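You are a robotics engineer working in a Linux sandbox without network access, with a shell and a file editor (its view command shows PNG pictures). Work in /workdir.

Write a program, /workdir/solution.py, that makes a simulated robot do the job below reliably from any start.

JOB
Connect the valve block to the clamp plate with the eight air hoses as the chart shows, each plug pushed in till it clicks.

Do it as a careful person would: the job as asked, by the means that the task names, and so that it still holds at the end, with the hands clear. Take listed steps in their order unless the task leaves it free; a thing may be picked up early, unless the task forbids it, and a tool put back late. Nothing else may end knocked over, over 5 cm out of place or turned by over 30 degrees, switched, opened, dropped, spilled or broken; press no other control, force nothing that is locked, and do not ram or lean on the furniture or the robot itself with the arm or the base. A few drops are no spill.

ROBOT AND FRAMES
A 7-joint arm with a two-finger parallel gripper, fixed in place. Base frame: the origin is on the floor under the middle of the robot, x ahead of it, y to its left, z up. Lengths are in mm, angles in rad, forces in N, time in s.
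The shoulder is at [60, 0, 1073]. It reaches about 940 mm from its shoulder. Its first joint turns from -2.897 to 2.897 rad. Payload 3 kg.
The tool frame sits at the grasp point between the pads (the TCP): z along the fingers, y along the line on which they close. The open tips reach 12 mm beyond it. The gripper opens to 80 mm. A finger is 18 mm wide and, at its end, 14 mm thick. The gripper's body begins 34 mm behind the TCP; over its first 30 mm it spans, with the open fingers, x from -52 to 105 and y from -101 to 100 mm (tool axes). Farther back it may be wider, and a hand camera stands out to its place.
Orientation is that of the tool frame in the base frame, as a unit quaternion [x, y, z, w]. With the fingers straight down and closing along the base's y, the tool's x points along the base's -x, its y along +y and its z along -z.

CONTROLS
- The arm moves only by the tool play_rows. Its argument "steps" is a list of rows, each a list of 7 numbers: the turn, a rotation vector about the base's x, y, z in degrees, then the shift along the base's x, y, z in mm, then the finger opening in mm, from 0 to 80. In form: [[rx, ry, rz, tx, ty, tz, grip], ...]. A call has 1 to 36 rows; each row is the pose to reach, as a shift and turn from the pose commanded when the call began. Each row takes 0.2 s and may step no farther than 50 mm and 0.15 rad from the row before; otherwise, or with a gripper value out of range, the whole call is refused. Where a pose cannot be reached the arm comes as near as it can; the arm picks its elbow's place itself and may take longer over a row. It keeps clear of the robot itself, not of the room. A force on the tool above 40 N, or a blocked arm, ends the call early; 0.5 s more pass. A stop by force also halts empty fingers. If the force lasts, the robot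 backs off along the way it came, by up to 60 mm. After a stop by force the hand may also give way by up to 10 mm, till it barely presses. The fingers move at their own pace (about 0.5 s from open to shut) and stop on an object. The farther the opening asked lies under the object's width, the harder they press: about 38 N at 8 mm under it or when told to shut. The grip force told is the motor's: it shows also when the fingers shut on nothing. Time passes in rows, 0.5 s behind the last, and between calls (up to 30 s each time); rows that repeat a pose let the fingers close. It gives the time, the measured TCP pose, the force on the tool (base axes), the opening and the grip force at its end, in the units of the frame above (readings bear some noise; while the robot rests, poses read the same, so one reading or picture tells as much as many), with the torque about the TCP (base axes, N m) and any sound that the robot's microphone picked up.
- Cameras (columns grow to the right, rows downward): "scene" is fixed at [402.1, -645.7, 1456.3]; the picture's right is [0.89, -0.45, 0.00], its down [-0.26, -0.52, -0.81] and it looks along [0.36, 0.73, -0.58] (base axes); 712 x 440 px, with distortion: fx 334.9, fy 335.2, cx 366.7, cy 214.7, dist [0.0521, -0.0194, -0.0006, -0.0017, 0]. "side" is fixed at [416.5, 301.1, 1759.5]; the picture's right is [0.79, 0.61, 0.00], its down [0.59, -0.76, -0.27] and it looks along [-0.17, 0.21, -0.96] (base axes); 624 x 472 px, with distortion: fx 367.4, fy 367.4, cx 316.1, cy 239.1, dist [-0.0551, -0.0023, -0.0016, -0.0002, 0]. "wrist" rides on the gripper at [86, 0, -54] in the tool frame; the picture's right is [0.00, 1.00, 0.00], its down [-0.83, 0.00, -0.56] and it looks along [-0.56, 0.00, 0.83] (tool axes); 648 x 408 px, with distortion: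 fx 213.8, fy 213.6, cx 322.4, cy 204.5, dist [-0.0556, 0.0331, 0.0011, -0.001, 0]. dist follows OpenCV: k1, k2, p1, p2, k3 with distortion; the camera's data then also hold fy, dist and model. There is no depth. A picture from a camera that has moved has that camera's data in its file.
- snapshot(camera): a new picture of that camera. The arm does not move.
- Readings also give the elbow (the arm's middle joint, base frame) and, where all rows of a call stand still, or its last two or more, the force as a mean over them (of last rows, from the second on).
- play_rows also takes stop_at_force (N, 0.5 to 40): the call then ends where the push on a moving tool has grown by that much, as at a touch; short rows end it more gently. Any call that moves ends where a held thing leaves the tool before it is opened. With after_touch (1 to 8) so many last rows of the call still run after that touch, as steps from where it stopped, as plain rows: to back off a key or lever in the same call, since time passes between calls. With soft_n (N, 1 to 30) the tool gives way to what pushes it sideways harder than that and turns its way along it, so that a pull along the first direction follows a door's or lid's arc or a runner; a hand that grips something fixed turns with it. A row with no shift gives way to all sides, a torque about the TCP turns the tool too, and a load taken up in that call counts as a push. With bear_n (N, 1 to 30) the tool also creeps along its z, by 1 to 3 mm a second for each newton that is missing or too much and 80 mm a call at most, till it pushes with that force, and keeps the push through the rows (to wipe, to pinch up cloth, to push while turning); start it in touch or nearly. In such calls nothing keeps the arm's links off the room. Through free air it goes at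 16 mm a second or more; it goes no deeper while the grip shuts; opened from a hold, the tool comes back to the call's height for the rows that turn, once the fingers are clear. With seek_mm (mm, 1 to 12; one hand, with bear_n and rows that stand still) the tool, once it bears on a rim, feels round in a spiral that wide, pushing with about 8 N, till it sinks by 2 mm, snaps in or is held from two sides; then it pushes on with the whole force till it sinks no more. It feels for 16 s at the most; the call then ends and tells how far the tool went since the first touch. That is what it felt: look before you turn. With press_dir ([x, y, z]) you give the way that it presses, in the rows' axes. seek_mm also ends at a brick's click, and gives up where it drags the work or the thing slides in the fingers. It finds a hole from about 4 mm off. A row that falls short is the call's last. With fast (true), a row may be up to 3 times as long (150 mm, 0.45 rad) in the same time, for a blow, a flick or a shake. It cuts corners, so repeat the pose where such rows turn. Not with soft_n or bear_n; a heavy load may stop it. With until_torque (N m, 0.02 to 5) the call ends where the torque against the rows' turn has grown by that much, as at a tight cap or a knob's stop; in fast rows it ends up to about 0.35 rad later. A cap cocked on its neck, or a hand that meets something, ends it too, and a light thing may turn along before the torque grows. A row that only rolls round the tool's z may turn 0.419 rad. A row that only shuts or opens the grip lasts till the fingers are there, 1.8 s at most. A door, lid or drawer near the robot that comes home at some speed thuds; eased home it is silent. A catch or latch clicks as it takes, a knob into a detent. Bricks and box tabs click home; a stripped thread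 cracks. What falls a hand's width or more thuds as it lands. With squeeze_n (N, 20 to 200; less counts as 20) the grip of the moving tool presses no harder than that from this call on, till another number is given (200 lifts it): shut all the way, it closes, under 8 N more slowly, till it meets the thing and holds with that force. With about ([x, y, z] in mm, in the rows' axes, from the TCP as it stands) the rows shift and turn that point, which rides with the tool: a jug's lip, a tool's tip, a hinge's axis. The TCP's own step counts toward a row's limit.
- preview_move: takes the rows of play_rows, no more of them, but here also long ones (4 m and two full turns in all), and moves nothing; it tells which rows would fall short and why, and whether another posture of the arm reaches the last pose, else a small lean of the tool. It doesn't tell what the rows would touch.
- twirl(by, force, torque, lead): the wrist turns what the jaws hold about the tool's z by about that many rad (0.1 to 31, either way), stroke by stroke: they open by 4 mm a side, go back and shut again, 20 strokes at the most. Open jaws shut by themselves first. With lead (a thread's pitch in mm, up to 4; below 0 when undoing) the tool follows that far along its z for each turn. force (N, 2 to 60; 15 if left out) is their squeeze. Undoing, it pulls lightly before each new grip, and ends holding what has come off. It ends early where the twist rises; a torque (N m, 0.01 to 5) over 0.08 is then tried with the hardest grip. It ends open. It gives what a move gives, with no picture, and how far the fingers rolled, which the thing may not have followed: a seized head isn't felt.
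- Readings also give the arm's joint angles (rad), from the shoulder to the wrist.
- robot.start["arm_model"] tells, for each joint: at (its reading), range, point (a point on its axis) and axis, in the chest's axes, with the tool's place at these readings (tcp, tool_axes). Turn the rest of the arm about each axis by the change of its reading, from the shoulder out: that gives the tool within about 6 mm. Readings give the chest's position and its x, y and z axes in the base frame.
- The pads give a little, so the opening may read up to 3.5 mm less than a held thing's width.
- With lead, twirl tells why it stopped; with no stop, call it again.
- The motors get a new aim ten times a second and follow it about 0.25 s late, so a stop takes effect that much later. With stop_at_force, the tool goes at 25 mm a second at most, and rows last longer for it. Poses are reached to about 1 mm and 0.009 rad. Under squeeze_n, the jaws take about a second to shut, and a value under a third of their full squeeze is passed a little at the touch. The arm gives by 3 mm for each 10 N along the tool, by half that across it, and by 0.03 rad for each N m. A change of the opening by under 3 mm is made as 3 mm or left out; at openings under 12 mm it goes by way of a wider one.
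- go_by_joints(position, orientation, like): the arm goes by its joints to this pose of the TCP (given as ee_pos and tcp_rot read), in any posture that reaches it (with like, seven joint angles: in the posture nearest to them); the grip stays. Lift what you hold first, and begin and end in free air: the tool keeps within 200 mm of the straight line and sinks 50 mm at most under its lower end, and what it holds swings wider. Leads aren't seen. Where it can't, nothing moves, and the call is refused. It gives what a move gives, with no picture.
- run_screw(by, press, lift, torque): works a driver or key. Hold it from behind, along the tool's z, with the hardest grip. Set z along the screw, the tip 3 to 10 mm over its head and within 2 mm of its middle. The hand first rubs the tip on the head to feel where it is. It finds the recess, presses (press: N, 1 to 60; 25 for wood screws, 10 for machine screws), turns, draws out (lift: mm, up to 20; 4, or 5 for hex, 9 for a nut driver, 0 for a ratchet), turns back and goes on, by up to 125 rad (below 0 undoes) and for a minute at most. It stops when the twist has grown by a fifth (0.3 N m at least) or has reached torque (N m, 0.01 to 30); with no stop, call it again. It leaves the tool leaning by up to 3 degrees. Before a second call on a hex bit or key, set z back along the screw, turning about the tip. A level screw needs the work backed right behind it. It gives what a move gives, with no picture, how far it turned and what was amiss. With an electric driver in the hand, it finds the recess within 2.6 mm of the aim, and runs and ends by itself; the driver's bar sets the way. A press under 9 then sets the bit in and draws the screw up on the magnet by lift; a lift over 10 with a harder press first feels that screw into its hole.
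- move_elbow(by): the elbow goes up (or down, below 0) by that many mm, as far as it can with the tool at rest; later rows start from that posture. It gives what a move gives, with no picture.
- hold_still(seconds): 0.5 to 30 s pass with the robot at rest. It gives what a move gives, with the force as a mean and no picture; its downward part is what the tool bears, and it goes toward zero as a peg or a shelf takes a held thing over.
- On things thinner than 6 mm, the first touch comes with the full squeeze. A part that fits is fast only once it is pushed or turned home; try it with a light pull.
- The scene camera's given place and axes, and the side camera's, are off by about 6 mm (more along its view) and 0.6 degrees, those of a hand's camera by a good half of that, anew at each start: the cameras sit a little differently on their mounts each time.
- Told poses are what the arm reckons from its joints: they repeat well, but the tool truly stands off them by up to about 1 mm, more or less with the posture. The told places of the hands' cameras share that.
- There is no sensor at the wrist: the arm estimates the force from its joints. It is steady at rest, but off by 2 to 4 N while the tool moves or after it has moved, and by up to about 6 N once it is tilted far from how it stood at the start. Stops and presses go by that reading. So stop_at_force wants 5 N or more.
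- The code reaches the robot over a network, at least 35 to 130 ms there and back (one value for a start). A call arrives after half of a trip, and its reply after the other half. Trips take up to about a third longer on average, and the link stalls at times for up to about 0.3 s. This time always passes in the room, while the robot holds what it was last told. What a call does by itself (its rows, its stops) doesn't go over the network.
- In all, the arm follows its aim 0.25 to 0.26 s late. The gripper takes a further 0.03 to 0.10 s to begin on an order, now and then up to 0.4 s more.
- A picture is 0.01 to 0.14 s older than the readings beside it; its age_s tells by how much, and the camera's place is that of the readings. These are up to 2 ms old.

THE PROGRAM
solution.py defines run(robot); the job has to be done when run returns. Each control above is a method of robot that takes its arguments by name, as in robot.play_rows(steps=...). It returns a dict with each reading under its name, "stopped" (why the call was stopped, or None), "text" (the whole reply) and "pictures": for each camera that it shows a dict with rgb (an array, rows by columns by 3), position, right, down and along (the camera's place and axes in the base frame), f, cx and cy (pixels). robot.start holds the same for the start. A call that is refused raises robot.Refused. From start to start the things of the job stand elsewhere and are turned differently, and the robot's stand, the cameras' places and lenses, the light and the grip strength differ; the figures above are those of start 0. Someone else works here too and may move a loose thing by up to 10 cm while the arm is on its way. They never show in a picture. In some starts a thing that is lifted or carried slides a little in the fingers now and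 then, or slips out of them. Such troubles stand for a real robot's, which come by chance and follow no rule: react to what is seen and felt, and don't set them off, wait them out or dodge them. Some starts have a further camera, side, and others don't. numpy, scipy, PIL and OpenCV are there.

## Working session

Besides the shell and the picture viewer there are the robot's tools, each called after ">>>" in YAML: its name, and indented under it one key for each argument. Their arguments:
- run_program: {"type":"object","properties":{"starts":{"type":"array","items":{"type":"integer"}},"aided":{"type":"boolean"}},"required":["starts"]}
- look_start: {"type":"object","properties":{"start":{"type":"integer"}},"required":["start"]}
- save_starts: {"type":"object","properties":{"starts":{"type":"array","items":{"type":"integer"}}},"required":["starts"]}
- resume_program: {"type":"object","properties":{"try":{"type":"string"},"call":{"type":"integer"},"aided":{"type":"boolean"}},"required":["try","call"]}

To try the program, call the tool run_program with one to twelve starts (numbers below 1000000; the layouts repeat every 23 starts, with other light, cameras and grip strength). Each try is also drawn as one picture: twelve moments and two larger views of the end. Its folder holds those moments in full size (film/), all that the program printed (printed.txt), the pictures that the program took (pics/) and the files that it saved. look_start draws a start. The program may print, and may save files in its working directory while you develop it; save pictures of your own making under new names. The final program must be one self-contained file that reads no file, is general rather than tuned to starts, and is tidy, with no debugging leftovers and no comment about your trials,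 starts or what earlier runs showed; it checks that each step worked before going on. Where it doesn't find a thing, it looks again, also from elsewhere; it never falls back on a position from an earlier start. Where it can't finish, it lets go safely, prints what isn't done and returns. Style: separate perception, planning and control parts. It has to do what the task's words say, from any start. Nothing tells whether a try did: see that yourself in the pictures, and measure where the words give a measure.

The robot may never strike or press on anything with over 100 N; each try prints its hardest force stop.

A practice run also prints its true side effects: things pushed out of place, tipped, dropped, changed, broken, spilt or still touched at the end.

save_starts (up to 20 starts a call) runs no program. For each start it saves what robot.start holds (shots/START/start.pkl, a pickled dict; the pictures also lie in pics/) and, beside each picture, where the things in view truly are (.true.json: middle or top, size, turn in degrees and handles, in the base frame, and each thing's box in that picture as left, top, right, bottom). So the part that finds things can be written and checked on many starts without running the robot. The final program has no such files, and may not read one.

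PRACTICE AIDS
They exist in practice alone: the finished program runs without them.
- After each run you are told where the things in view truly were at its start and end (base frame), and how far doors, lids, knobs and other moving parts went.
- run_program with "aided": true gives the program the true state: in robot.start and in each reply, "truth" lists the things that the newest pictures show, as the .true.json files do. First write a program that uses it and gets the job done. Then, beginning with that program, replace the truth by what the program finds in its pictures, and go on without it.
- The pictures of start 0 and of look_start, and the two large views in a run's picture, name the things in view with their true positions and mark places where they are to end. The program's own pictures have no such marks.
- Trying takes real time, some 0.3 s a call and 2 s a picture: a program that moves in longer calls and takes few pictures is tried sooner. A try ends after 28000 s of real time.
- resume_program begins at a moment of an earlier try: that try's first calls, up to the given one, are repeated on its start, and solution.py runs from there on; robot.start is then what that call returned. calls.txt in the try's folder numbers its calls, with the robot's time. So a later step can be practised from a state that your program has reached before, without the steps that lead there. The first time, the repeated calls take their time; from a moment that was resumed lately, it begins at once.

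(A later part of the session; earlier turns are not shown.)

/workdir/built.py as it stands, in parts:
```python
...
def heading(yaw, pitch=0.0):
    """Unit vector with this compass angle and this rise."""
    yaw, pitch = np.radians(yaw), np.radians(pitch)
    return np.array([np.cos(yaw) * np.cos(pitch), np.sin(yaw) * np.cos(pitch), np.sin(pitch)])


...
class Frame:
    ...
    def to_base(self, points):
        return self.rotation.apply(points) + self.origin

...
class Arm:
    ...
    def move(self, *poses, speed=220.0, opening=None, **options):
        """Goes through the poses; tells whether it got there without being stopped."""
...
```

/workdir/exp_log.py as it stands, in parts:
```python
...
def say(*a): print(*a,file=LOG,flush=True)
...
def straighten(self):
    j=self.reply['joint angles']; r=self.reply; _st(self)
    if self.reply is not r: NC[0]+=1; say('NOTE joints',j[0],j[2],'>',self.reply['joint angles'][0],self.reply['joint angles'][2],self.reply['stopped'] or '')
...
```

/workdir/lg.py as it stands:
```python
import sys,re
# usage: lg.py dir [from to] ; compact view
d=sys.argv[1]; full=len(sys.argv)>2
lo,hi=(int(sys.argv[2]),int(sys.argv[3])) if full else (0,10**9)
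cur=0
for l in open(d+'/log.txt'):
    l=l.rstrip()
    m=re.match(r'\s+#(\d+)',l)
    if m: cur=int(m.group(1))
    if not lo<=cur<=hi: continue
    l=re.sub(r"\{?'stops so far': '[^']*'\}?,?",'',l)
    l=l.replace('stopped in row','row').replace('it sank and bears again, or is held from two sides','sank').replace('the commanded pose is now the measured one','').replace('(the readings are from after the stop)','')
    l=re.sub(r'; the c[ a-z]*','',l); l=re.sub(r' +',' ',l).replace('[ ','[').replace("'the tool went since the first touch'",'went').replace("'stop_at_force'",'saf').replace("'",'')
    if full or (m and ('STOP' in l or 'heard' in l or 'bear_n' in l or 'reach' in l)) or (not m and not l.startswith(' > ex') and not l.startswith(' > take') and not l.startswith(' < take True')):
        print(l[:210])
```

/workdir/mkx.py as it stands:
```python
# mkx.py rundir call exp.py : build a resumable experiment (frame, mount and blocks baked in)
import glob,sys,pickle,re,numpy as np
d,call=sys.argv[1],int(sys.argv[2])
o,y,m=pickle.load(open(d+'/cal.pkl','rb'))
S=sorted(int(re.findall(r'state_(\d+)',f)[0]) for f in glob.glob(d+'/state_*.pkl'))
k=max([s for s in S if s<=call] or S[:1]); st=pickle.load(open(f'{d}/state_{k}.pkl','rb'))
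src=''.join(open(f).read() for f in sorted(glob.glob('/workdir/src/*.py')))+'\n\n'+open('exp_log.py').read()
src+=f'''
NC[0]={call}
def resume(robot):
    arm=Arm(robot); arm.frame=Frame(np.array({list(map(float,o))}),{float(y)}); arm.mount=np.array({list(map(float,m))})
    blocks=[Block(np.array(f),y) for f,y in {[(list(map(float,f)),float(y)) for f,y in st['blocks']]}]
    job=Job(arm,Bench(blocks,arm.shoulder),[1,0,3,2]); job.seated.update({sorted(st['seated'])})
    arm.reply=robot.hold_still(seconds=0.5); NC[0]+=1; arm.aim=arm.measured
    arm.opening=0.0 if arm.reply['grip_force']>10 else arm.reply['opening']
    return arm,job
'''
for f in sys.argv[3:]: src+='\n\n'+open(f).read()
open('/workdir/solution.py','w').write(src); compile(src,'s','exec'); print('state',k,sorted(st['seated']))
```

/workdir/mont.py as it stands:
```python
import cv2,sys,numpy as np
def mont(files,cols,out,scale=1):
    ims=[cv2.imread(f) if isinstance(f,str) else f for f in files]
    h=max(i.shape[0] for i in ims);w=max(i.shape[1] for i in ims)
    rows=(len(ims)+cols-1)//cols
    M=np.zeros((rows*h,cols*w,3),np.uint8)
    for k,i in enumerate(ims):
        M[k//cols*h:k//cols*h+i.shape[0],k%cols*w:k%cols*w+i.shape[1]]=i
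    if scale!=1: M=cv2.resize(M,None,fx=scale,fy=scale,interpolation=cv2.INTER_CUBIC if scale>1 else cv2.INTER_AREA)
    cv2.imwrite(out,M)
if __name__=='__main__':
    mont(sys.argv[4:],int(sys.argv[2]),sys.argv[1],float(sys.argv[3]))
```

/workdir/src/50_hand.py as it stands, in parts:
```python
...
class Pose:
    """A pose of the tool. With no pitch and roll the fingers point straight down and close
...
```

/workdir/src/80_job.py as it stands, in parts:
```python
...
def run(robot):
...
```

```bash
cd /workdir; cat > sm2.py <<'E'
import sys,re,subprocess
# only the rounds in which something other than a plain success happened
o=subprocess.run(['python3','sm.py']+sys.argv[1:],capture_output=True,text=True).stdout
for l in o.splitlines():
    plain=re.search(r' OK[4-8]$',l) and not re.search(r'\{(?!seek)|~|STOP|REACH|SLIP|FAIL|NOHOLD|doubt0\.[1-9]|stray',l)
    if not plain: print(l)
E
python3 sm.py runs/020_start49; python3 sm2.py runs/020_start{51,48,53,56,58,63,64}
```

```text
== runs/020_start49
25/p12 n0 stray y(618,-73,10).90>01 g38,38 s0 {seek} OK6
57/p18 n1 doubt0.03 stray y(469,-36,3).76>13 g38,38 rake
71/p23 n1 stray y(468,-65,-5).94>13 g38,36 s0 OK4
96/p29 n2 stray b(49,-109,180).94>00 g32,12 s4 {seek} OK6
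123/p35 n3 stray b(432,-127,7).95>12 g38,14 s0 {seek} OK6
150/p41 n4 stray y(-5,-39,163).72>05 g2,2 X rake
164/p46 n4 stray y(-7,-68,171).80>17 z7.5p3.0 g38,2 s0[16. 16.] MISS
180/p51 n4 stray y(-6,-68,170).78>17 z7.5p5.3 g38,2 shift s-164
198/p56 n4 stray y(-5,-68,161).78>17 z7.5p8.9 g38,2 shift s-164 {joints -0.171 0.637 > 0.403 0.04 }
217/p61 n4 stray b(534,-151,-0).94>16 g38,14 s0 {seek} OK6
244/p67 n5 stray b(105,-161,173).94>04 g14,33 s0 {seek} OK5
270/p73 n6 stray y(-2,-68,160).75>17 z7.5p4.9 g38,2 shift s-140 MISS
287/p78 n6 stray y(-2,-69,156).75>05 z7.5p7.4 g38,2
298/p83 n6 stray y(25,-170,173).92>05 g38,38 s0 {seek} OK6
325/p89 n7 stray y(576,-180,7).92>17 g2,38 s0[-16. -16.] {seek} OK5
354/p95 n8 stray y(-2,-69,156).74>03 z7.5p7.7 g38,2 shift s-80 MISS {joints 0.003 0.454 > 0.428 0.016 }
370/p100 n8 stray y(-0,-67,146).67>03 UNSEEN
381/p105 n8 stray stray b(138,-213,179).94>02 g12,38 s0 {seek} OK6
409/p111 n9 stray stray b(481,-188,4).95>10 g38,35 s0 {seek} OK6
436/p117 n10 stray stray y(25,-236,181).92>03 g12,38 s0 {seek} OK5
462/p123 n11 stray y(502,-222,0).81>11 g38,31 s0 {seek} OK6
489/p129 n12 stray b(534,-264,-1).95>14 g38,38 s0 SLIP
505/p134 n12 stray b(18,-263,181).94>06 g38,38 s0 {seek} OK5
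531/p140 n13 stray b(595,-138,20).94>14 g38,38 s0 {seek} OK6
558/p146 n14 stray y(-0,-67,146).62>07 UNSEEN
569/p151 n14 none
575/p154 n14 stray y(338,-133,179).52>07 UNSEEN
583/p158 n14 none
589/p161 n14 none
596/p164 n14
TRUTH links 18 32 25 27 13 18 18 256 open [((0, 7), (1, 5))]
TRUTH 5/8 [[]]
== runs/020_start51
43/p14 n1 y(458,-21,21).79>13 g38,38 rake
53/p17 n1 y(466,-66,6).85>13 g38,2 s0[-20. -0.] MISS
64/p20 n1 y(463,-49,12).83>13 z7.5p-2.6 g38,26 rake
125/p31 n3 y(462,-46,14).78>13 g38,38 shift s-128 MISS
137/p34 n3 y(461,-44,16).84>13 g38,38 rake
312/p65 n10 b(88,-241,192).95>02 g14,38 s0 {seek} OK5 {joints 0.714 -1.19 > -0.328 -0.134 }
427/p85 n15 y(116,-275,187).91>07 g38,38 s0 REACH REACH REACH MISS REACH {joints 0.738 -1.216 > -0.323 -0.143 }
438/p88 n15 y(117,-275,187).93>07 g38,38 s0 REACH REACH MISS {joints 0.81 -1.292 > -0.262 -0.201 }
448/p91 n15 y(116,-276,187).93>07 g38,38 shift s-8 REACH REACH MISS {joints 0.803 -1.283 > -0.183 -0.281 }
458/p94 n15 y(117,-275,187).92>07 g38,38 shift s0 REACH REACH REACH MISS {joints 0.803 -1.283 > -0.391 -0.073 }
468/p97 n15 y(116,-275,187).92>07 g38,38 shift s-62 REACH REACH {joints -1.377 0.922 > -0.733 0.271 }
485/p100 n15 y(115,-259,186).91>07 g38,38 s0 {seek} OK5 REACH {joints -2.255 1.353 > -0.604 0.141 }
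517/p108 n16
TRUTH links 21 31 35 32 123 23 20 31 open []
TRUTH 4/8 [[(68, -15, 28), (1, 0)], []]
== runs/020_start48
20/p10 n0 y(103,-29,179).81>01 g38,38 rake
78/p21 n2 b(25,-96,181).86>00 g11,34 s4 MISS
180/p40 n6 b(514,-160,346).95>16 g8,38 s-4[-10. -10.] MISS
192/p43 n6 y(31,-136,179).88>03 z7.5p2.1 g2,24 s0[20. 0.] MISS
228/p50 n7 b(541,-157,347).92>16 g2,38 nudge
455/p93 n16
TRUTH links 19 28 31 27 14 22 17 27 open []
TRUTH 5/8 [[]]
== runs/020_start53
20/p10 n0 y(20,-42,184).84>01 g38,38 rake
30/p13 n0 y(24,-68,195).82>01 g14,38 s0 OK4 {joints 0.895 -0.468 > 0.492 -0.023 }
52/p17 n1 y(479,-68,8).75>13 g5,22 s0[-33. -13.] MISS
65/p20 n1 y(479,-85,5).74>13 g14,2 s0[-20. -0.] MISS
78/p23 n1 y(478,-85,5).75>13 z8.3p-2.4 g12,12 s0 {seek} OK9
150/p35 n4 y(566,-32,21).88>17 z8.3p-2.3 g38,38 rake
210/p46 n6 b(478,-296,312).88>16 z8.4p-6.2 g2,38 s0[-16. -16.] {seek} FAIL12 {seek} OK6
303/p59 n9 y(528,-191,-3).73>11 g20,28 s0 SLIP
455/p86 n15 b(64,-233,181).94>06 g38,38 s0 SLIP
499/p97 n16
TRUTH links 19 24 22 31 17 23 18 29 open []
TRUTH 5/8 [[]]
== runs/020_start56
44/p14 n1 y(441,-38,30).86>13 g38,38 rake
103/p25 n3 b(442,-111,4).92>12 g2,2 X shift s16
171/p38 n5 y(113,-129,181).63>05 z10.5p-18.2 g38,38 s0 {seek} FAIL8 {seek} FAIL14
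243/p47 n6 b(464,-96,9).93>16 g38,17 s-4 {seek} OK6 {joints 0.796 0.524 > 1.239 -0.012 }
316/p59 n9 y(520,-216,-1).72>11 g10,2 shift s16
507/p94 n16
TRUTH links 18 29 26 31 12 21 18 28 open []
TRUTH 3/8 [[(0, 6), (455, -12, 27)], [(0, 4), (522, -11, 28)], []]
== runs/020_start58
21/p10 n0 y(29,-36,182).88>01 g38,38 rake
56/p17 n1 y(458,-49,20).84>13 g38,38 rake
115/p30 n3 stray y(126,-62,166).87>05 g38,38 s0 {seek} OK6
142/p36 n4 stray b(20,-114,173).94>00 g22,38 s0 {seek} OK7
432/p88 n16
TRUTH links 20 29 25 38 14 23 19 28 open []
TRUTH 5/8 [[]]
== runs/020_start63
113/p26 n4 y(532,-124,1).75>17 z8.9p-2.5 g38,12 s0 {seek} OK8 {joints 0.642 0.56 > 1.189 -0.065 }
139/p30 n5 y(131,-141,174).84>05 g2,6 s0[32. 12.] MISS
224/p45 n8 y(20,-193,180).90>03 g2,38 nudge
258/p52 n9 y(530,-183,-10).75>11 z9.2p-4.2 g2,2 X shift s16
445/p87 n16
TRUTH links 22 28 26 34 14 22 19 29 open []
TRUTH 5/8 [[]]
== runs/020_start64
20/p10 n0 b(-22,-25,178).94>00 g30,38 rake
30/p13 n0 b(-20,-72,190).89>00 g2,38 shift s16
69/p20 n1 b(420,-24,23).93>12 g38,16 rake
79/p23 n1 b(423,-46,21).94>12 g38,10 rake
89/p26 n1 b(415,-33,28).94>12 g38,30 haul s-332
111/p31 n1 y(12,-70,177).71>01 z7.5p-9.0 g2,38 X s0[20. 0.] MISS
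127/p36 n1 b(404,-105,26).90>12 z7.9p-2.3 g5,2 X s0[-33. -13.] MISS
139/p39 n1 y(518,-56,8).78>13 g38,9 s0[-20. -0.] MISS
151/p42 n1 y(92,-39,168).88>01 g24,38 rake
214/p55 n3 doubt0.02 y(25,-22,156).80>01 g30,38 X rake
228/p60 n3 doubt0.80 y(13,-62,171).66>01 z7.5p-7.3 g2,38 X
239/p65 n3 stray y(15,-63,169).61>01 z7.5p-3.8 g2,38 X shift s-8 MISS
253/p70 n3 doubt0.74 y(597,-111,13).93>17 g38,38 s0 {seek} OK9
283/p76 n4 doubt0.02 y(131,-142,173).91>05 g4,6 s0[32. 12.] MISS {joints 0.93 0.513 > 1.335 0.054 }
300/p81 n4 stray y(20,-36,158).75>01 g16,38 X shift s-68
606/p136 n16
TRUTH links 16 22 21 29 10 31 17 24 open []
TRUTH 4/8 [[(139, -11, 29), (1, 6)], []]
```

```bash
cd /workdir && python3 - <<'E'
import glob
from mont import mont
F=sorted(glob.glob('runs/020_start49/map_*.jpg')); G=sorted(glob.glob('runs/020_start51/map_*.jpg'))
mont([F[k] for k in (1,2,3,6,11,-1)]+[G[-2],G[-1]],2,'v/m.png',0.9)
E
```

```text
(no output)
```

View /workdir/v/m.png

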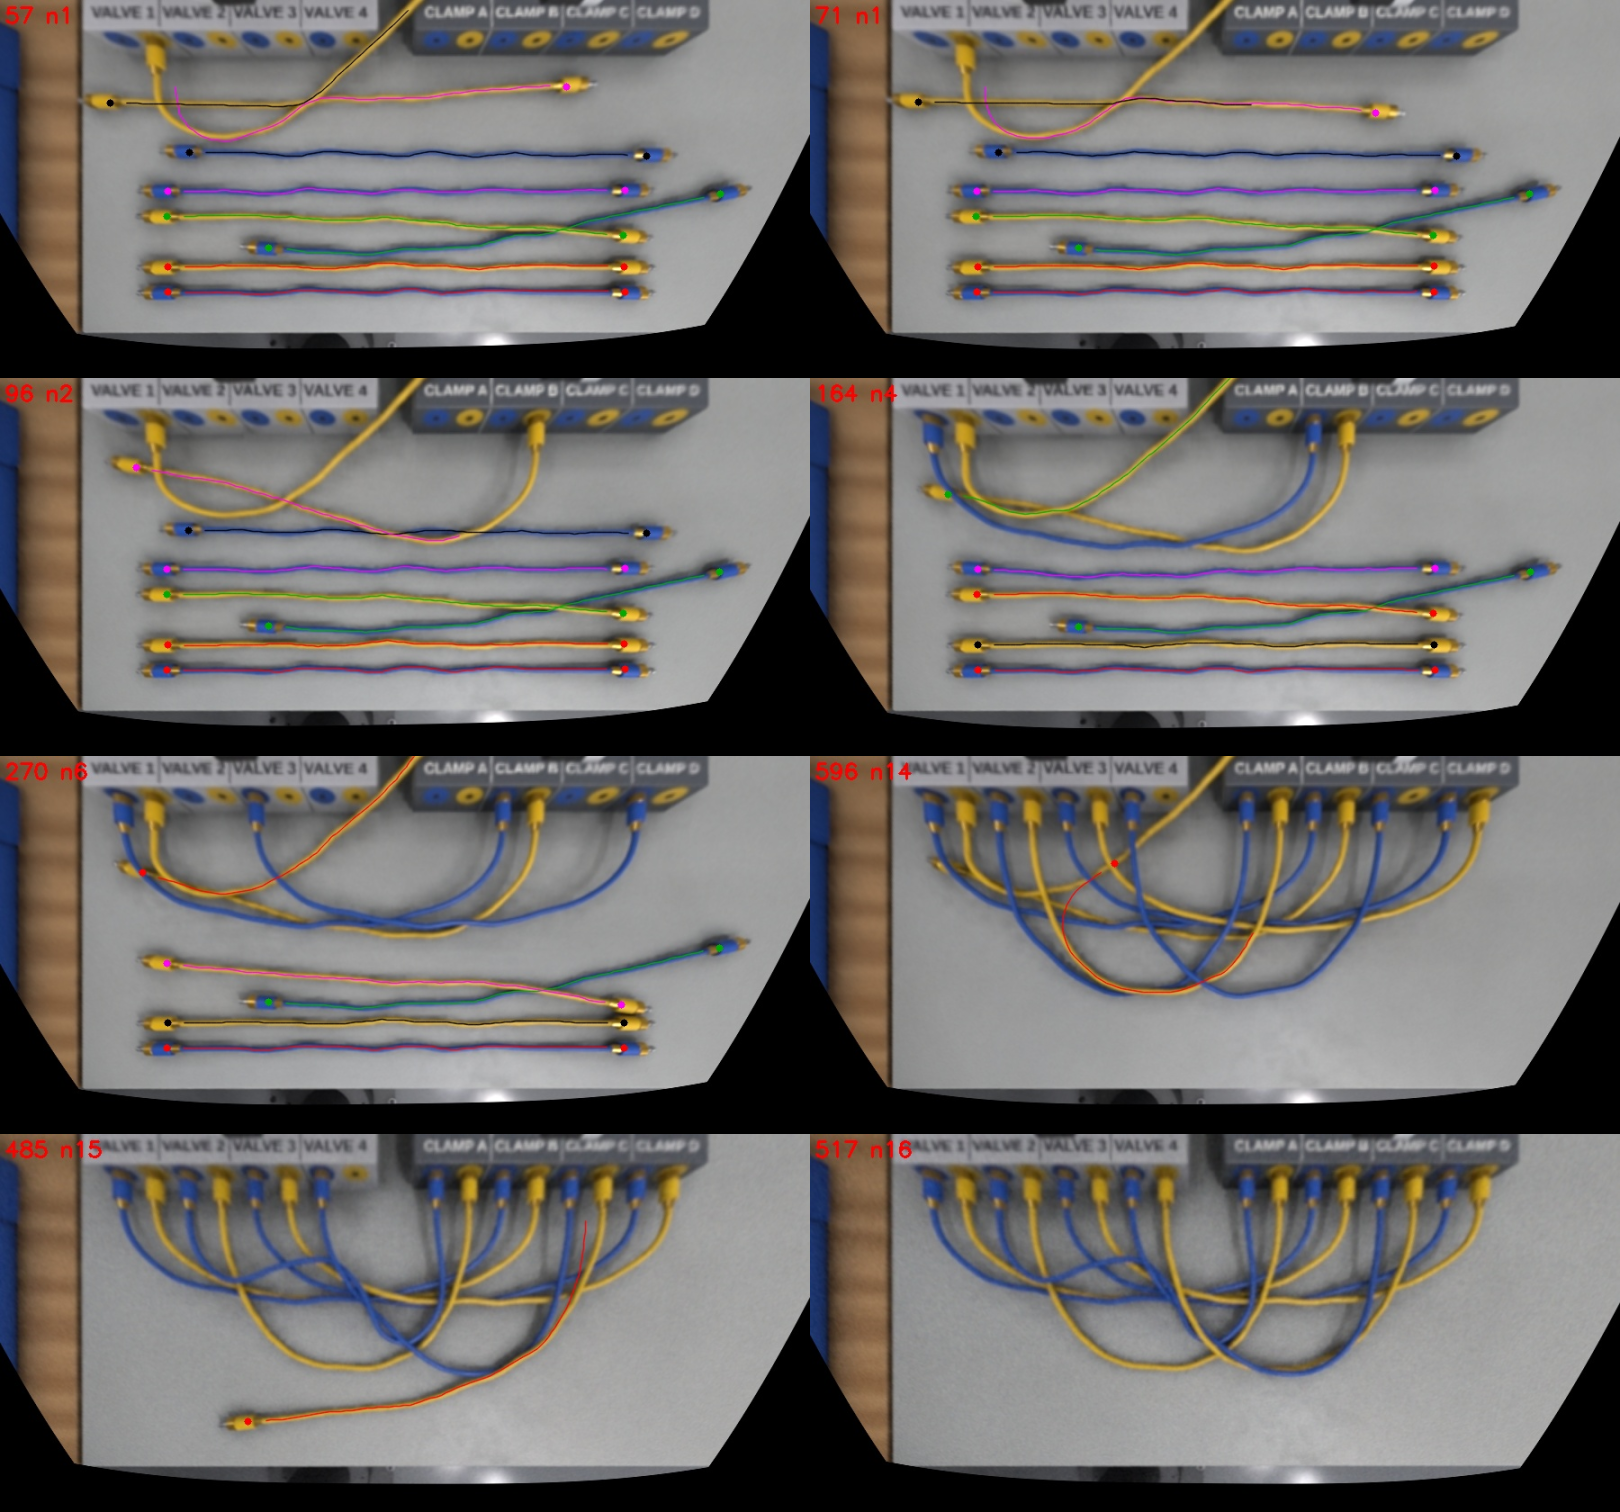

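```bash
cd /workdir && python3 lg.py runs/020_start51 427 447 | cut -c1-190; python3 lg.py runs/020_start56 172 215| cut -c1-190
```

```text
 #427 pic 85
SURVEY call 427 pic 85 wall 1241 seated [(0, 0), (0, 1), (0, 2), (0, 3), (0, 4), (0, 5), (0, 6), (1, 0), (1, 1), (1, 2), (1, 3), (1, 4), (1, 5), (1, 6), (1, 7)]
 Hose[<y [116.3 -275.4 7.5] y187 p0.0 m0.91> port (1, 5) doubt 0.00]
TASK [<y [116.3 -275.4 7.5] y187 p0.0 m0.91>, [0, 7]]
 > examine [<y [116.3 -275.4 7.5] y187 p0.0 m0.91>, _]
 #428 828s n9 ([85.9 -230.2 95.4] y142.1 p-15.1 r0.1) F [1. 1. -1.] o 49.6 0.0
 #429 pic 86
 #430 830s n3 ([85.4 -281.1 93. ] y142.0 p-15.1 r0.2) F [2. 0. -1.] o 49.6 0.2
 #431 pic 87
 < examine [<y [115.9 -276.7 7.5] y187 p0.0 m0.89>, _]
 gaps [37.5 37.5] [37.5 37.5] crossed False
 > plug_in [Grasp([115.8 -276.3 14.1] y187.4 p0.0 r3.0) o24.0 s0 c3.0 , <y [115.9 -276.7 7.5] y187 p0.0 m0.89>, [0, 7], 0.0, False]
 > take [Grasp([115.8 -276.3 14.1] y187.4 p0.0 r3.0) o24.0 s0 c3.0 , <y [115.9 -276.7 7.5] y187 p0.0 m0.89>]
 #432 832s n10 ([93.4 -279.3 86. ] y154.7 p-10.8 r1.0) F [2. -0. -1.] o 23.7 0.0 {out of reach, approached as far as the arm can: "row 3 (row 3: the arm would meet the robots body; short by 
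 #433 833s n19 ([93.6 -279.3 86. ] y154.6 p-10.8 r1.0) F [2. -0. -1.] o 23.7 0.0 {saf: 10.0} {out of reach, approached as far as the arm can: "row 1 (row 1: the arm would meet the robots bod
 #434 833s n3 ([93.5 -279.3 86. ] y154.6 p-10.8 r1.0) F [1. -0. -1.] o 23.7 0.1 {out of reach, approached as far as the arm can: "row 1 (row 1: the arm would meet the robots body; short by 5
 < take False
 < plug_in False
 #435 834s n3 ([93.5 -279.3 86. ] y154.6 p-10.8 r1.0) F [2. -0. -1.] o 23.7 0.1 {out of reach, approached as far as the arm can: "row 1 (row 1: the arm would meet the robots body; short by 5
 #436 837s n11 ([280.7 -112.3 245.3] y90.2 p-15.3 r0.2) F [1. 1. -1.] o 80.0 0.0
NOTE joints 0.738 -1.216 > -0.323 -0.143
 #438 pic 88
SURVEY call 438 pic 88 wall 1262 seated [(0, 0), (0, 1), (0, 2), (0, 3), (0, 4), (0, 5), (0, 6), (1, 0), (1, 1), (1, 2), (1, 3), (1, 4), (1, 5), (1, 6), (1, 7)]
 Hose[<y [116.6 -275.4 7.5] y187 p0.0 m0.93> port (1, 5) doubt 0.00]
TASK [<y [116.6 -275.4 7.5] y187 p0.0 m0.93>, [0, 7]]
 > examine [<y [116.6 -275.4 7.5] y187 p0.0 m0.93>, _]
 #439 846s n9 ([86.7 -229.8 96.3] y142.4 p-15.0 r-0.3) F [2. 0. -1.] o 49.9 0.1
 #440 pic 89
 #441 848s n3 ([85.8 -282.9 94.6] y142.4 p-14.9 r-0.3) F [2. -0. -2.] o 49.9 0.2
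 #442 pic 90
 < examine [<y [116. -276.8 7.5] y187 p0.0 m0.87>, _]
 gaps [37.5 37.5] [37.5 37.5] crossed False
 > plug_in [Grasp([116. -276.5 14.1] y187.1 p0.0 r3.0) o24.0 s0 c3.0 , <y [116. -276.8 7.5] y187 p0.0 m0.87>, [0, 7], 0.0, False]
 > take [Grasp([116. -276.5 14.1] y187.1 p0.0 r3.0) o24.0 s0 c3.0 , <y [116. -276.8 7.5] y187 p0.0 m0.87>]
 #443 850s n10 ([90.6 -281. 89.7] y150.2 p-12.3 r-0.0) F [2. -0. -2.] o 24.0 0.1 {out of reach, approached as far as the arm can: "row 2 (row 2: the arm would meet the robots body; short by 
 #444 851s n20 ([90.5 -281.1 89.6] y150.6 p-12.3 r0.0) F [2. -0. -1.] o 24.0 0.1 {saf: 10.0} {out of reach, approached as far as the arm can: "row 1 (row 1: the arm would meet the robots bod
 #445 852s n3 ([88.7 -280.1 95. ] y150.6 p-12.3 r0.0) F [2. -0. -1.] o 24.0 0.0
 < take False
 < plug_in False
 #446 855s n10 ([280.4 -112.7 245.9] y89.9 p-14.8 r0.3) F [2. 1. -1.] o 79.8 0.1
NOTE joints 0.81 -1.292 > -0.262 -0.201
 #172 372s n15 ([69.7 -129.3 95.9] y181.2 p-15.2 r-0.1) F [2. 1. -1.] o 49.9 0.0
 #173 pic 39
 #174 374s n4 ([113.1 -130.3 74.4] y180.7 p0.1 r-0.0) F [2. 2. 1.] o 49.9 0.0
 #175 pic 40
 < examine [<y [111.8 -130.6 10.5] y180 p-18.2 m0.59>, _]
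 gaps [37.5 37.5] [37.5 37.5] crossed False
 > plug_in [Grasp([110.1 -130.6 15.7] y180.0 p-18.2 r0.0) o24.0 s0 c0.0 , <y [111.8 -130.6 10.5] y180 p-18.2 m0.59>, [0, 5], 0.0, False]
 > take [Grasp([110.1 -130.6 15.7] y180.0 p-18.2 r0.0) o24.0 s0 c0.0 , <y [111.8 -130.6 10.5] y180 p-18.2 m0.59>]
 #176 377s n6 ([102.1 -130.5 39.2] y180.0 p-17.9 r0.0) F [1. 0. -2.] o 23.9 0.0
 #177 379s n7 ([109.2 -129.5 18.1] y180.0 p-17.9 r-0.2) F [-0. 0. 5.] o 24.2 1.0 {saf: 10.0}
 #178 380s n1 ([109.2 -129.5 17.8] y180.3 p-18.1 r-0.2) F [-1. 1. 10.] o 24.2 0.8 {saf: 10.0}
 #179 381s n2 ([109.6 -128.6 18.2] y180.4 p-18.2 r-0.1) F [-0. 2. 11.] o 14.0 40.3
 < take True
 #180 385s n19 ([170.9 -60. 68.6] y90.2 p-0.1 r0.2) F [2. -0. -1.] o 13.8 40.4
 #181 pic 41
 < check_hold Hold [1.5 -0. 8.1] p-14.5 [Hold [-0.3 0. 8. ] p0.0]
 > insert [Hold [-0.3 0. 8. ] p0.0, [0, 5], 4.0]
 #182 386s n3 ([170.2 -40.5 56.1] y89.9 p-0.2 r0.1) F [1. -0. -1.] o 13.8 39.3
 #183 388s n5 ([170.3 -33.4 38.4] y89.8 p-0.2 r0.1) F [1. -0. 1.] o 13.8 40.0 {saf: 12.0}
 #184 390s n5 ([170. -26.3 37.9] y89.8 p-0.2 r0.1) F [1. 1. -1.] o 13.8 40.0 {saf: 7.0} STOP row 5: the force on the tool changed by as much as was asked
 #185 391s n2 ([170.1 -27.6 39.6] y89.8 p0.3 r-0.2) F [2. 1. -0.] o 13.8 39.8
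NOTE seek
 #186 400s n2 ([170.8 -17.5 47.8] y90.0 p0.1 r-0.1) F [3. -0. -1.] o 13.8 40.6 {bear_n: 9.0, seek_mm: 4.0} STOP row 2: sank{went: [0.5, 8.9, 9.0]}
 #187 401s n3 ([171. -17.3 47.7] y90.2 p0.3 r-0.3) F [-0. -11. 4.] o 13.8 40.4
 #188 402s n3 ([171.1 -17.3 47.7] y90.1 p0.1 r-0.2) F [1. -14. 4.] o 13.8 39.8
 #189 403s n3 ([171.2 -16.6 47.3] y90.1 p-0.2 r-0.3) F [2. -18. 3.] o 13.8 40.0
 #190 404s n3 ([171.6 -15.2 47.1] y90.2 p-0.2 r0.0) F [0. -21. 1.] o 13.8 40.0
 #191 405s n2 ([171.6 -15.2 45.9] y90.2 p2.4 r-0.3) F [-0. -23. 4.] o 13.8 40.4
 #192 407s n4 ([171.6 -14.3 47.5] y89.9 p-3.2 r0.1) F [1. -24. 1.] o 13.8 40.3
 #193 408s n3 ([171.9 -14.6 47.6] y89.9 p-3.4 r-0.2) F [1. 0. -1.] o 13.8 39.7
 < insert False
 #194 410s n9 ([170.7 -58.5 72.4] y90.0 p-0.3 r0.0) F [1. 0. 0.] o 13.8 39.4
 #195 pic 42
 < check_hold Hold [4. -0. 8.4] p-13.9 [Hold [-0.3 0. 8. ] p0.0]
 > insert [Hold [4. -0. 8.4] p-13.9, [0, 5], 7.0]
 #196 412s n3 ([170.8 -34.5 55.1] y90.1 p-13.9 r0.1) F [1. 1. 0.] o 13.8 40.2
 #197 414s n5 ([170.2 -27.5 37.8] y90.1 p-13.9 r0.1) F [1. 1. -1.] o 13.8 39.9 {saf: 12.0}
 #198 415s n6 ([170.1 -22. 37.5] y90.1 p-13.9 r0.1) F [2. -1. -1.] o 13.8 40.1 {saf: 7.0} STOP row 5: the force on the tool changed by as much as was asked
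 #199 416s n2 ([169.8 -23.9 37.7] y90.2 p-13.8 r0.0) F [2. 0. 0.] o 13.8 39.8
NOTE seek
 #200 434s n2 ([164.6 -19. 35.2] y90.0 p-14.2 r-1.1) F [5. -5. -1.] o 14.0 39.6 {bear_n: 9.0, seek_mm: 7.0} {went: [-5.6, 2.5, -1.9]}
 #201 434s n2 ([164.9 -18.9 35.1] y90.1 p-13.2 r0.1) F [2. -8. 2.] o 14.0 39.8
 #202 436s n3 ([165. -18.8 35.1] y90.0 p-13.5 r0.2) F [2. -15. 2.] o 14.0 40.0
 #203 437s n3 ([165.6 -18.1 34.6] y90.0 p-13.6 r0.0) F [2. -20. 1.] o 14.0 40.1
 #204 438s n2 ([165.7 -17.6 34.2] y90.0 p-13.9 r0.1) F [2. -20. -1.] o 14.0 39.9
 #205 439s n2 ([165.6 -17.1 33.3] y90.2 p-11.4 r0.2) F [2. -22. 0.] o 14.0 39.8
 #206 440s n3 ([165.6 -15.6 34.3] y90.2 p-16.7 r0.1) F [1. -22. -1.] o 14.0 39.8
 #207 441s n2 ([166.3 -15.1 34.1] y92.5 p-14.2 r0.2) F [1. -22. -0.] o 14.0 40.5
 #208 442s n3 ([164.9 -15. 34.3] y87.3 p-14.0 r-0.0) F [2. -19. -3.] o 13.8 40.3
 #209 443s n3 ([165.6 -12.7 33.5] y90.1 p-8.7 r0.2) F [1. -21. 1.] o 14.0 40.1
 #210 445s n3 ([165.9 -11.4 34.5] y90.0 p-13.8 r0.0) F [1. -25. 2.] o 14.0 39.6
 #211 446s n3 ([165.8 -12.3 35.8] y90.0 p-19.0 r0.1) F [1. -29. 1.] o 13.8 40.1
 #212 447s n2 ([165.8 -11.3 35. ] y90.0 p-14.0 r-0.0) F [2. -24. -1.] o 13.8 40.2
 #213 448s n2 ([165.5 -11.7 35.7] y89.9 p-14.0 r-0.2) F [3. -8. 1.] o 13.8 39.7
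 < insert False
 #214 451s n11 ([169.2 -56.6 73.5] y90.0 p0.1 r0.1) F [1. 1. -1.] o 13.8 40.0
 #215 452s n4 ([169.3 -88. 37.3] y89.8 p-13.6 r-0.0) F [1. 3. 1.] o 13.8 40.4
```

```bash
cd /workdir && cat > pv.py <<'E'
# pv.py dir cols scale [crop x0 y0 x1 y1] -- pics
import sys,glob,os,cv2
from mont import mont
d='runs/'+sys.argv[1]; F=sorted(glob.glob(f'{d}/pics/*wrist.png'),key=lambda f:int(os.path.basename(f).split('_')[0]))
a=sys.argv[4:]; c=(0,0,999,999)
if a[0]=='crop': c=tuple(map(int,a[1:5])); a=a[5:]
mont([cv2.imread(F[int(k)])[c[1]:c[3],c[0]:c[2]] for k in a],int(sys.argv[2]),'v/m.png',float(sys.argv[3]))
E
python3 pv.py 020_start56 3 2 crop 180 100 470 360 39 40 41 42 44 45; python3 lg.py runs/020_start56 215 232| cut -c1-170
```

```text
 #215 452s n4 ([169.3 -88. 37.3] y89.8 p-13.6 r-0.0) F [1. 3. 1.] o 13.8 40.4
 #216 454s n6 ([169.1 -87.7 19.9] y90.0 p-13.6 r-0.1) F [0. 3. 2.] o 13.8 39.5 {saf: 6.0} STOP row 6: the force on the tool changed by as much as was asked
 #217 455s n2 ([169.7 -89. 18.7] y90.0 p-13.6 r-0.1) F [1. 0. 0.] o 20.8 0.2
 #218 457s n5 ([169.7 -77.1 94.7] y90.0 p-13.6 r-0.1) F [1. 0. -1.] o 20.8 0.1
 < plug_in False
 #219 459s n6 ([280.9 -114.5 245.5] y90.0 p-15.1 r0.2) F [1. 1. -1.] o 79.6 0.0
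 #220 pic 43
SURVEY call 220 pic 43 wall 808 seated [(0, 0), (0, 1), (1, 2), (1, 3), (1, 7)]
 Hose[<y [164.3 -82.6 7.5] y114 p0.0 m0.78> port (1, 7) doubt 0.00]
TASK [<y [164.3 -82.6 7.5] y114 p0.0 m0.78>, [0, 5]]
 > examine [<y [164.3 -82.6 7.5] y114 p0.0 m0.78>, _]
 #221 469s n6 ([147.1 -43. 94.6] y113.6 p-15.1 r-0.0) F [2. -0. -2.] o 49.7 0.1
 #222 pic 44
 #223 471s n4 ([163.7 -83. 75.1] y113.7 p-0.3 r0.1) F [2. 1. -0.] o 49.7 0.0
 #224 pic 45
 < examine [<y [163.5 -82.2 7.5] y114 p0.0 m0.93>, _]
 gaps [37.5 37.5] [37.5 37.5] crossed False
 > plug_in [Grasp([163.5 -82.2 13. ] y113.7 p0.0 r0.0) o24.0 s0 c0.0 , <y [163.5 -82.2 7.5] y114 p0.0 m0.93>, [0, 5], 0.0, False]
 > take [Grasp([163.5 -82.2 13. ] y113.7 p0.0 r0.0) o24.0 s0 c0.0 , <y [163.5 -82.2 7.5] y114 p0.0 m0.93>]
 #225 474s n4 ([163.9 -83.5 38.3] y113.8 p-0.4 r0.2) F [0. 0. -0.] o 23.7 0.0
 #226 476s n7 ([164.3 -83.3 12.6] y113.8 p-0.4 r0.2) F [1. -0. -0.] o 23.7 0.0 {saf: 10.0}
 #227 477s n2 ([164.2 -83.3 12.6] y113.8 p-0.4 r0.2) F [1. -0. -0.] o 13.5 39.8
 < take True
 #228 479s n9 ([170.5 -60.8 71.2] y90.3 p-0.6 r0.1) F [1. -1. -1.] o 13.5 40.2
 #229 pic 46
 < check_hold Hold [-2.9 -0. 5. ] p-0.7 [Hold [-1.3 0. 5.1] p-0.4]
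 > insert [Hold [-1.3 0. 5.1] p-0.4, [0, 5], 4.0]
 #230 480s n3 ([170.2 -43.3 52.7] y89.8 p-0.6 r0.1) F [1. 1. -0.] o 13.5 40.6
 #231 482s n5 ([170.7 -35.9 34.8] y89.8 p-0.6 r0.1) F [2. 1. -0.] o 13.5 40.2 {saf: 12.0}
 #232 484s n6 ([170.5 -31.1 34.2] y89.8 p-0.6 r0.1) F [1. 0. 0.] o 13.5 40.2 {saf: 7.0} STOP row 5: the force on the tool changed by as much as was asked
```

View /workdir/v/m.png

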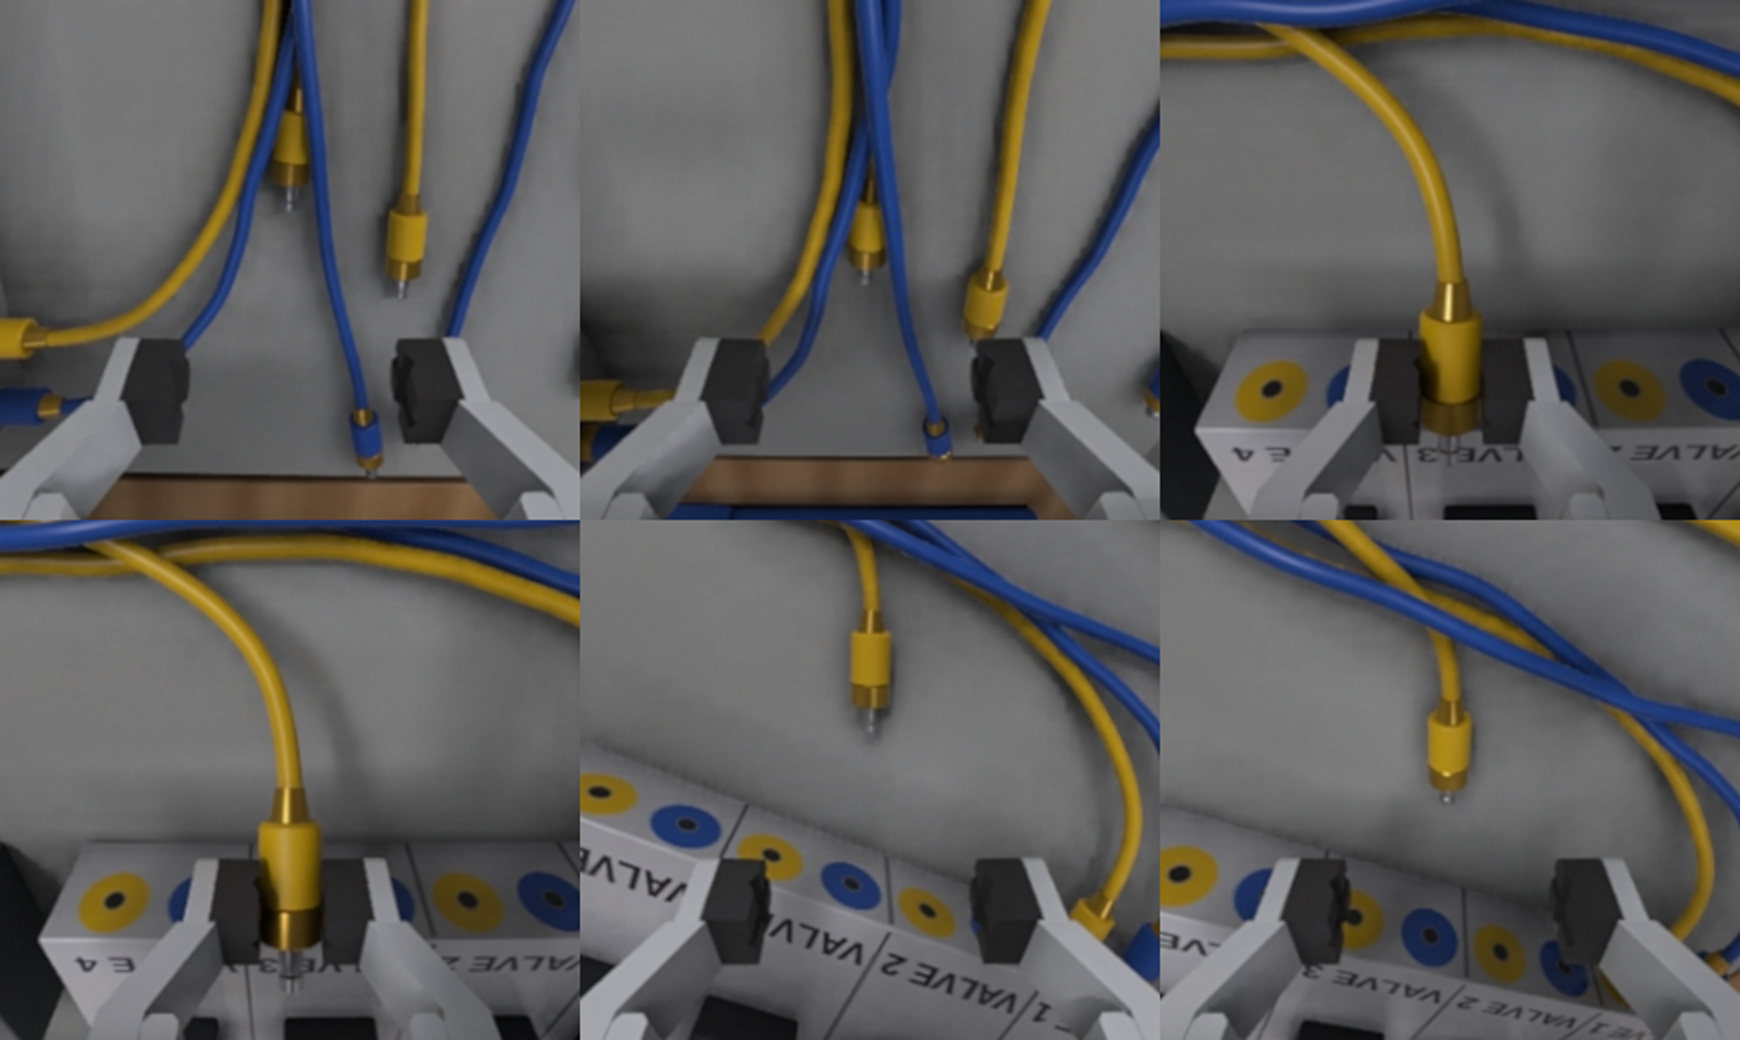

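```bash
cd /workdir && grep -m3 "robots body\|robot's body" runs/020_start51/log.txt | cut -c1-330; cat > e4.py <<'E'
def run(robot):
    import re
    arm,job=resume(robot); sh=arm.shoulder; say(sh)
    for az in (90,70,110):
      for yaw in (180,135,90,45,0,215):
        out=[]
        for z,pitch,roll in ((14,0,0),(60,0,0),(95,0,0),(95,-15,0),(14,0,9),(14,0,-9),(14,15,0)):
            start=Pose(np.r_[(sh+heading(az)*340)[:2],110],yaw)
            if not out: arm.move(start); arm.straighten()
            rows=[Pose(np.r_[(sh+heading(az)*r)[:2],z],yaw,pitch,roll) for r in np.arange(340,190,-5.)]
            aims=[(arm.frame.to_base(row.place),arm.frame.rotation*row.rotation) for row in rows]
            steps=[[*(R*arm.aim[1].inv()).as_rotvec(degrees=True).tolist(),*(p-arm.aim[0]).tolist(),24.] for p,R in aims]
            r=robot.preview_move(steps=steps); t=r['text']
            if az==90 and yaw==180 and z==14 and roll==0 and pitch==0: say(t[:900])
            m=re.search(r'rows? (\d+)[^:]*: ([^;]*)',t)
            out.append(f'{345-5*int(m[1])}{m[2][-6:]}' if m else '-')
        say(az,yaw,out,np.round(arm.reply['joint angles'],1))
E
python3 mkx.py runs/020_start51 0 e4.py
```

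```text
    #432 832s n10 ([  93.4 -279.3   86. ] y154.7 p-10.8 r1.0) F [ 2. -0. -1.] o 23.7 0.0   {'out of reach, approached as far as the arm can': "row 3 (row 3: the arm would meet the robot's body; short by 6.0 mm and"}
    #433 833s n19 ([  93.6 -279.3   86. ] y154.6 p-10.8 r1.0) F [ 2. -0. -1.] o 23.7 0.0 {'stop_at_force': 10.0}  {'out of reach, approached as far as the arm can': "row 1 (row 1: the arm would meet the robot's body; short by 3.0 mm and"}
    #434 833s n3 ([  93.5 -279.3   86. ] y154.6 p-10.8 r1.0) F [ 1. -0. -1.] o 23.7 0.1   {'out of reach, approached as far as the arm can': "row 1 (row 1: the arm would meet the robot's body; short by 5.0 mm and"}
state 20 []
```

>>> run_program:
  starts: [51]
  aided: true

```text
start 51: the program ran to its end; ended at 85 s after 158 calls; force stops 0; side effects: none; picture: runs/021_start51/film.png
truly, at the start (base frame, mm): blue air hose middle [326.0, -311.0, 746.0]; blue hose plug middle [396.0, -65.0, 748.0], turned 166.0 degrees; blue hose plug middle [318.0, -568.0, 747.0], turned 5.0 degrees; yellow air hose middle [343.0, -208.0, 744.0]; yellow hose plug middle [310.0, 49.0, 747.0], turned 173.0 degrees; yellow hose plug middle [341.0, -467.0, 747.0], turned 145.0 degrees; blue air hose middle [387.0, -292.0, 744.0]; blue hose plug middle [380.0, -32.0, 747.0], turned 79.0 degrees; blue hose plug middle [393.0, -552.0, 747.0], turned 144.0 degrees; yellow air hose middle [411.0, -230.0, 744.0]; yellow hose plug middle [412.0, 30.0, 747.0], turned 164.0 degrees; yellow hose plug middle [412.0, -490.0, 747.0], turned 163.0 degrees; blue air hose middle [498.0, -337.0, 747.0]; blue hose plug middle [425.0, -88.0, 747.0], turned -161.0 degrees; blue hose plug middle [543.0, -591.0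, 747.0], turned 4.0 degrees; yellow air hose middle [463.0, -208.0, 744.0]
truly, at the end (base frame, mm): blue air hose middle [326.0, -311.0, 746.0]; blue hose plug middle [396.0, -65.0, 748.0], turned 166.0 degrees; blue hose plug middle [318.0, -568.0, 747.0], turned 5.0 degrees; yellow air hose middle [343.0, -208.0, 744.0]; yellow hose plug middle [310.0, 49.0, 747.0], turned 173.0 degrees; yellow hose plug middle [341.0, -467.0, 747.0], turned 145.0 degrees; blue air hose middle [387.0, -292.0, 744.0]; blue hose plug middle [380.0, -32.0, 747.0], turned 79.0 degrees; blue hose plug middle [393.0, -552.0, 747.0], turned 144.0 degrees; yellow air hose middle [411.0, -230.0, 744.0]; yellow hose plug middle [412.0, 30.0, 747.0], turned 164.0 degrees; yellow hose plug middle [412.0, -490.0, 747.0], turned 163.0 degrees; blue air hose middle [498.0, -337.0, 747.0]; blue hose plug middle [425.0, -88.0, 747.0], turned -161.0 degrees; blue hose plug middle [543.0, -591.0, 747.0], turned 4.0 degrees; yellow air hose middle [463.0, -208.0, 744.0]
```

```bash
cd /workdir && grep -v "^    #" runs/021_start51/log.txt | cut -c1-900
```

```text
[  49.2 -533.6  331.1]
would fall short: row 28, 29, 30 (row 28: joint 4, 6 at its end (1 is at the shoulder); short by 7.0 mm and 0.0 rad; no clear posture reaches the last pose from here; it does with the tool turned by [-0.192, 0.192, 0.0] rad about the base axes)
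90 180 ['205ulder)', '235ulder)', '250ulder)', '245ulder)', '-', '215s body', '195s body'] [ 0.4 -0.1 -0.4  2.9 -0.2  0.3 -1.5]
90 135 ['-', '235ulder)', '250ulder)', '210ulder)', '-', '-', '-'] [ 0.3 -0.1 -0.3  2.9 -0.1  0.3 -0.7]
90 90 ['205ulder)', '235ulder)', '250ulder)', '195ulder)', '205s body', '205s body', '220s body'] [ 0.2 -0.1 -0.2  2.9 -0.1  0.3  0.1]
90 45 ['-', '235ulder)', '250ulder)', '210ulder)', '-', '-', '-'] [ 0.1 -0.1 -0.1  2.9 -0.1  0.3  0.8]
90 0 ['205ulder)', '235ulder)', '250ulder)', '245ulder)', '205s body', '-', '195s body'] [ 0.  -0.1 -0.1  2.9 -0.   0.3  1.6]
90 215 ['-', '235ulder)', '250ulder)', '275s body', '-', '-', '-'] [ 0.4 -0.1 -0.4  2.9 -0.2  0.3 -2.1]
NOTE joints 0.241 -0.651 > 0.391 -0.827 
70 180 ['-', '235ulder)', '250ulder)', '260ulder)', '-', '215s body', '-'] [ 0.4 -0.1 -0.8  2.9 -0.3  0.3 -1.7]
NOTE joints 0.276 -0.691 > -1.082 0.813 
70 135 ['-', '235ulder)', '250ulder)', '225ulder)', '-', '195s body', '195s body'] [-1.1 -0.1  0.8  2.9  0.3  0.3 -1.3]
NOTE joints -1.197 0.949 > 0.213 -0.623 
70 90 ['195s body', '235ulder)', '250ulder)', '200ulder)', '-', '200s body', '205s body'] [ 0.2 -0.1 -0.6  2.9 -0.2  0.3 -0.2]
NOTE joints 0.112 -0.508 > -0.78 0.475 
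70 45 ['-', '235ulder)', '250ulder)', '200ulder)', '200s body', '-', '205s body'] [-0.8 -0.1  0.5  2.9  0.2  0.3  0.3]
NOTE joints -0.859 0.559 > -0.932 0.641 
70 0 ['-', '235ulder)', '250ulder)', '230ulder)', '200s body', '-', '200s body'] [-0.9 -0.1  0.6  2.9  0.2  0.3  1.1]
70 215 ['-', '235ulder)', '250ulder)', '245ulder)', '-', '-', '-'] [-0.4 -0.1  0.1  2.9  0.   0.3 -2.5]
NOTE joints -0.251 0.66 > -0.25 0.658 
110 180 ['195s body', '235ulder)', '250ulder)', '245s body', '-', '205s body', '205s body'] [-0.2 -0.1  0.7  2.9  0.2  0.3 -1.4]
NOTE joints -0.332 0.75 > -0.389 0.82 
110 135 ['195s body', '235ulder)', '250ulder)', '215s body', '-', '200s body', '205s body'] [-0.4 -0.1  0.8  2.9  0.3  0.3 -0.6]
NOTE joints -0.485 0.93 > -0.374 0.801 
110 90 ['200s body', '235ulder)', '250ulder)', '200ulder)', '205s body', '195s body', '215s body'] [-0.4 -0.1  0.8  2.9  0.3  0.3  0.2]
NOTE joints -0.463 0.906 > -0.314 0.733 
110 45 ['-', '235ulder)', '250ulder)', '225ulder)', '200s body', '-', '200s body'] [-0.3 -0.1  0.7  2.9  0.3  0.3  0.9]
NOTE joints -0.41 0.845 > -0.41 0.841 
110 0 ['205ulder)', '235ulder)', '250ulder)', '260ulder)', '205s body', '-', '-'] [-0.4 -0.1  0.8  2.9  0.3  0.3  1.7]
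110 215 ['195s body', '235ulder)', '250ulder)', '260s body', '-', '205s body', '-'] [ 0.1 -0.1  0.3  2.9  0.1  0.3 -1.9]
```

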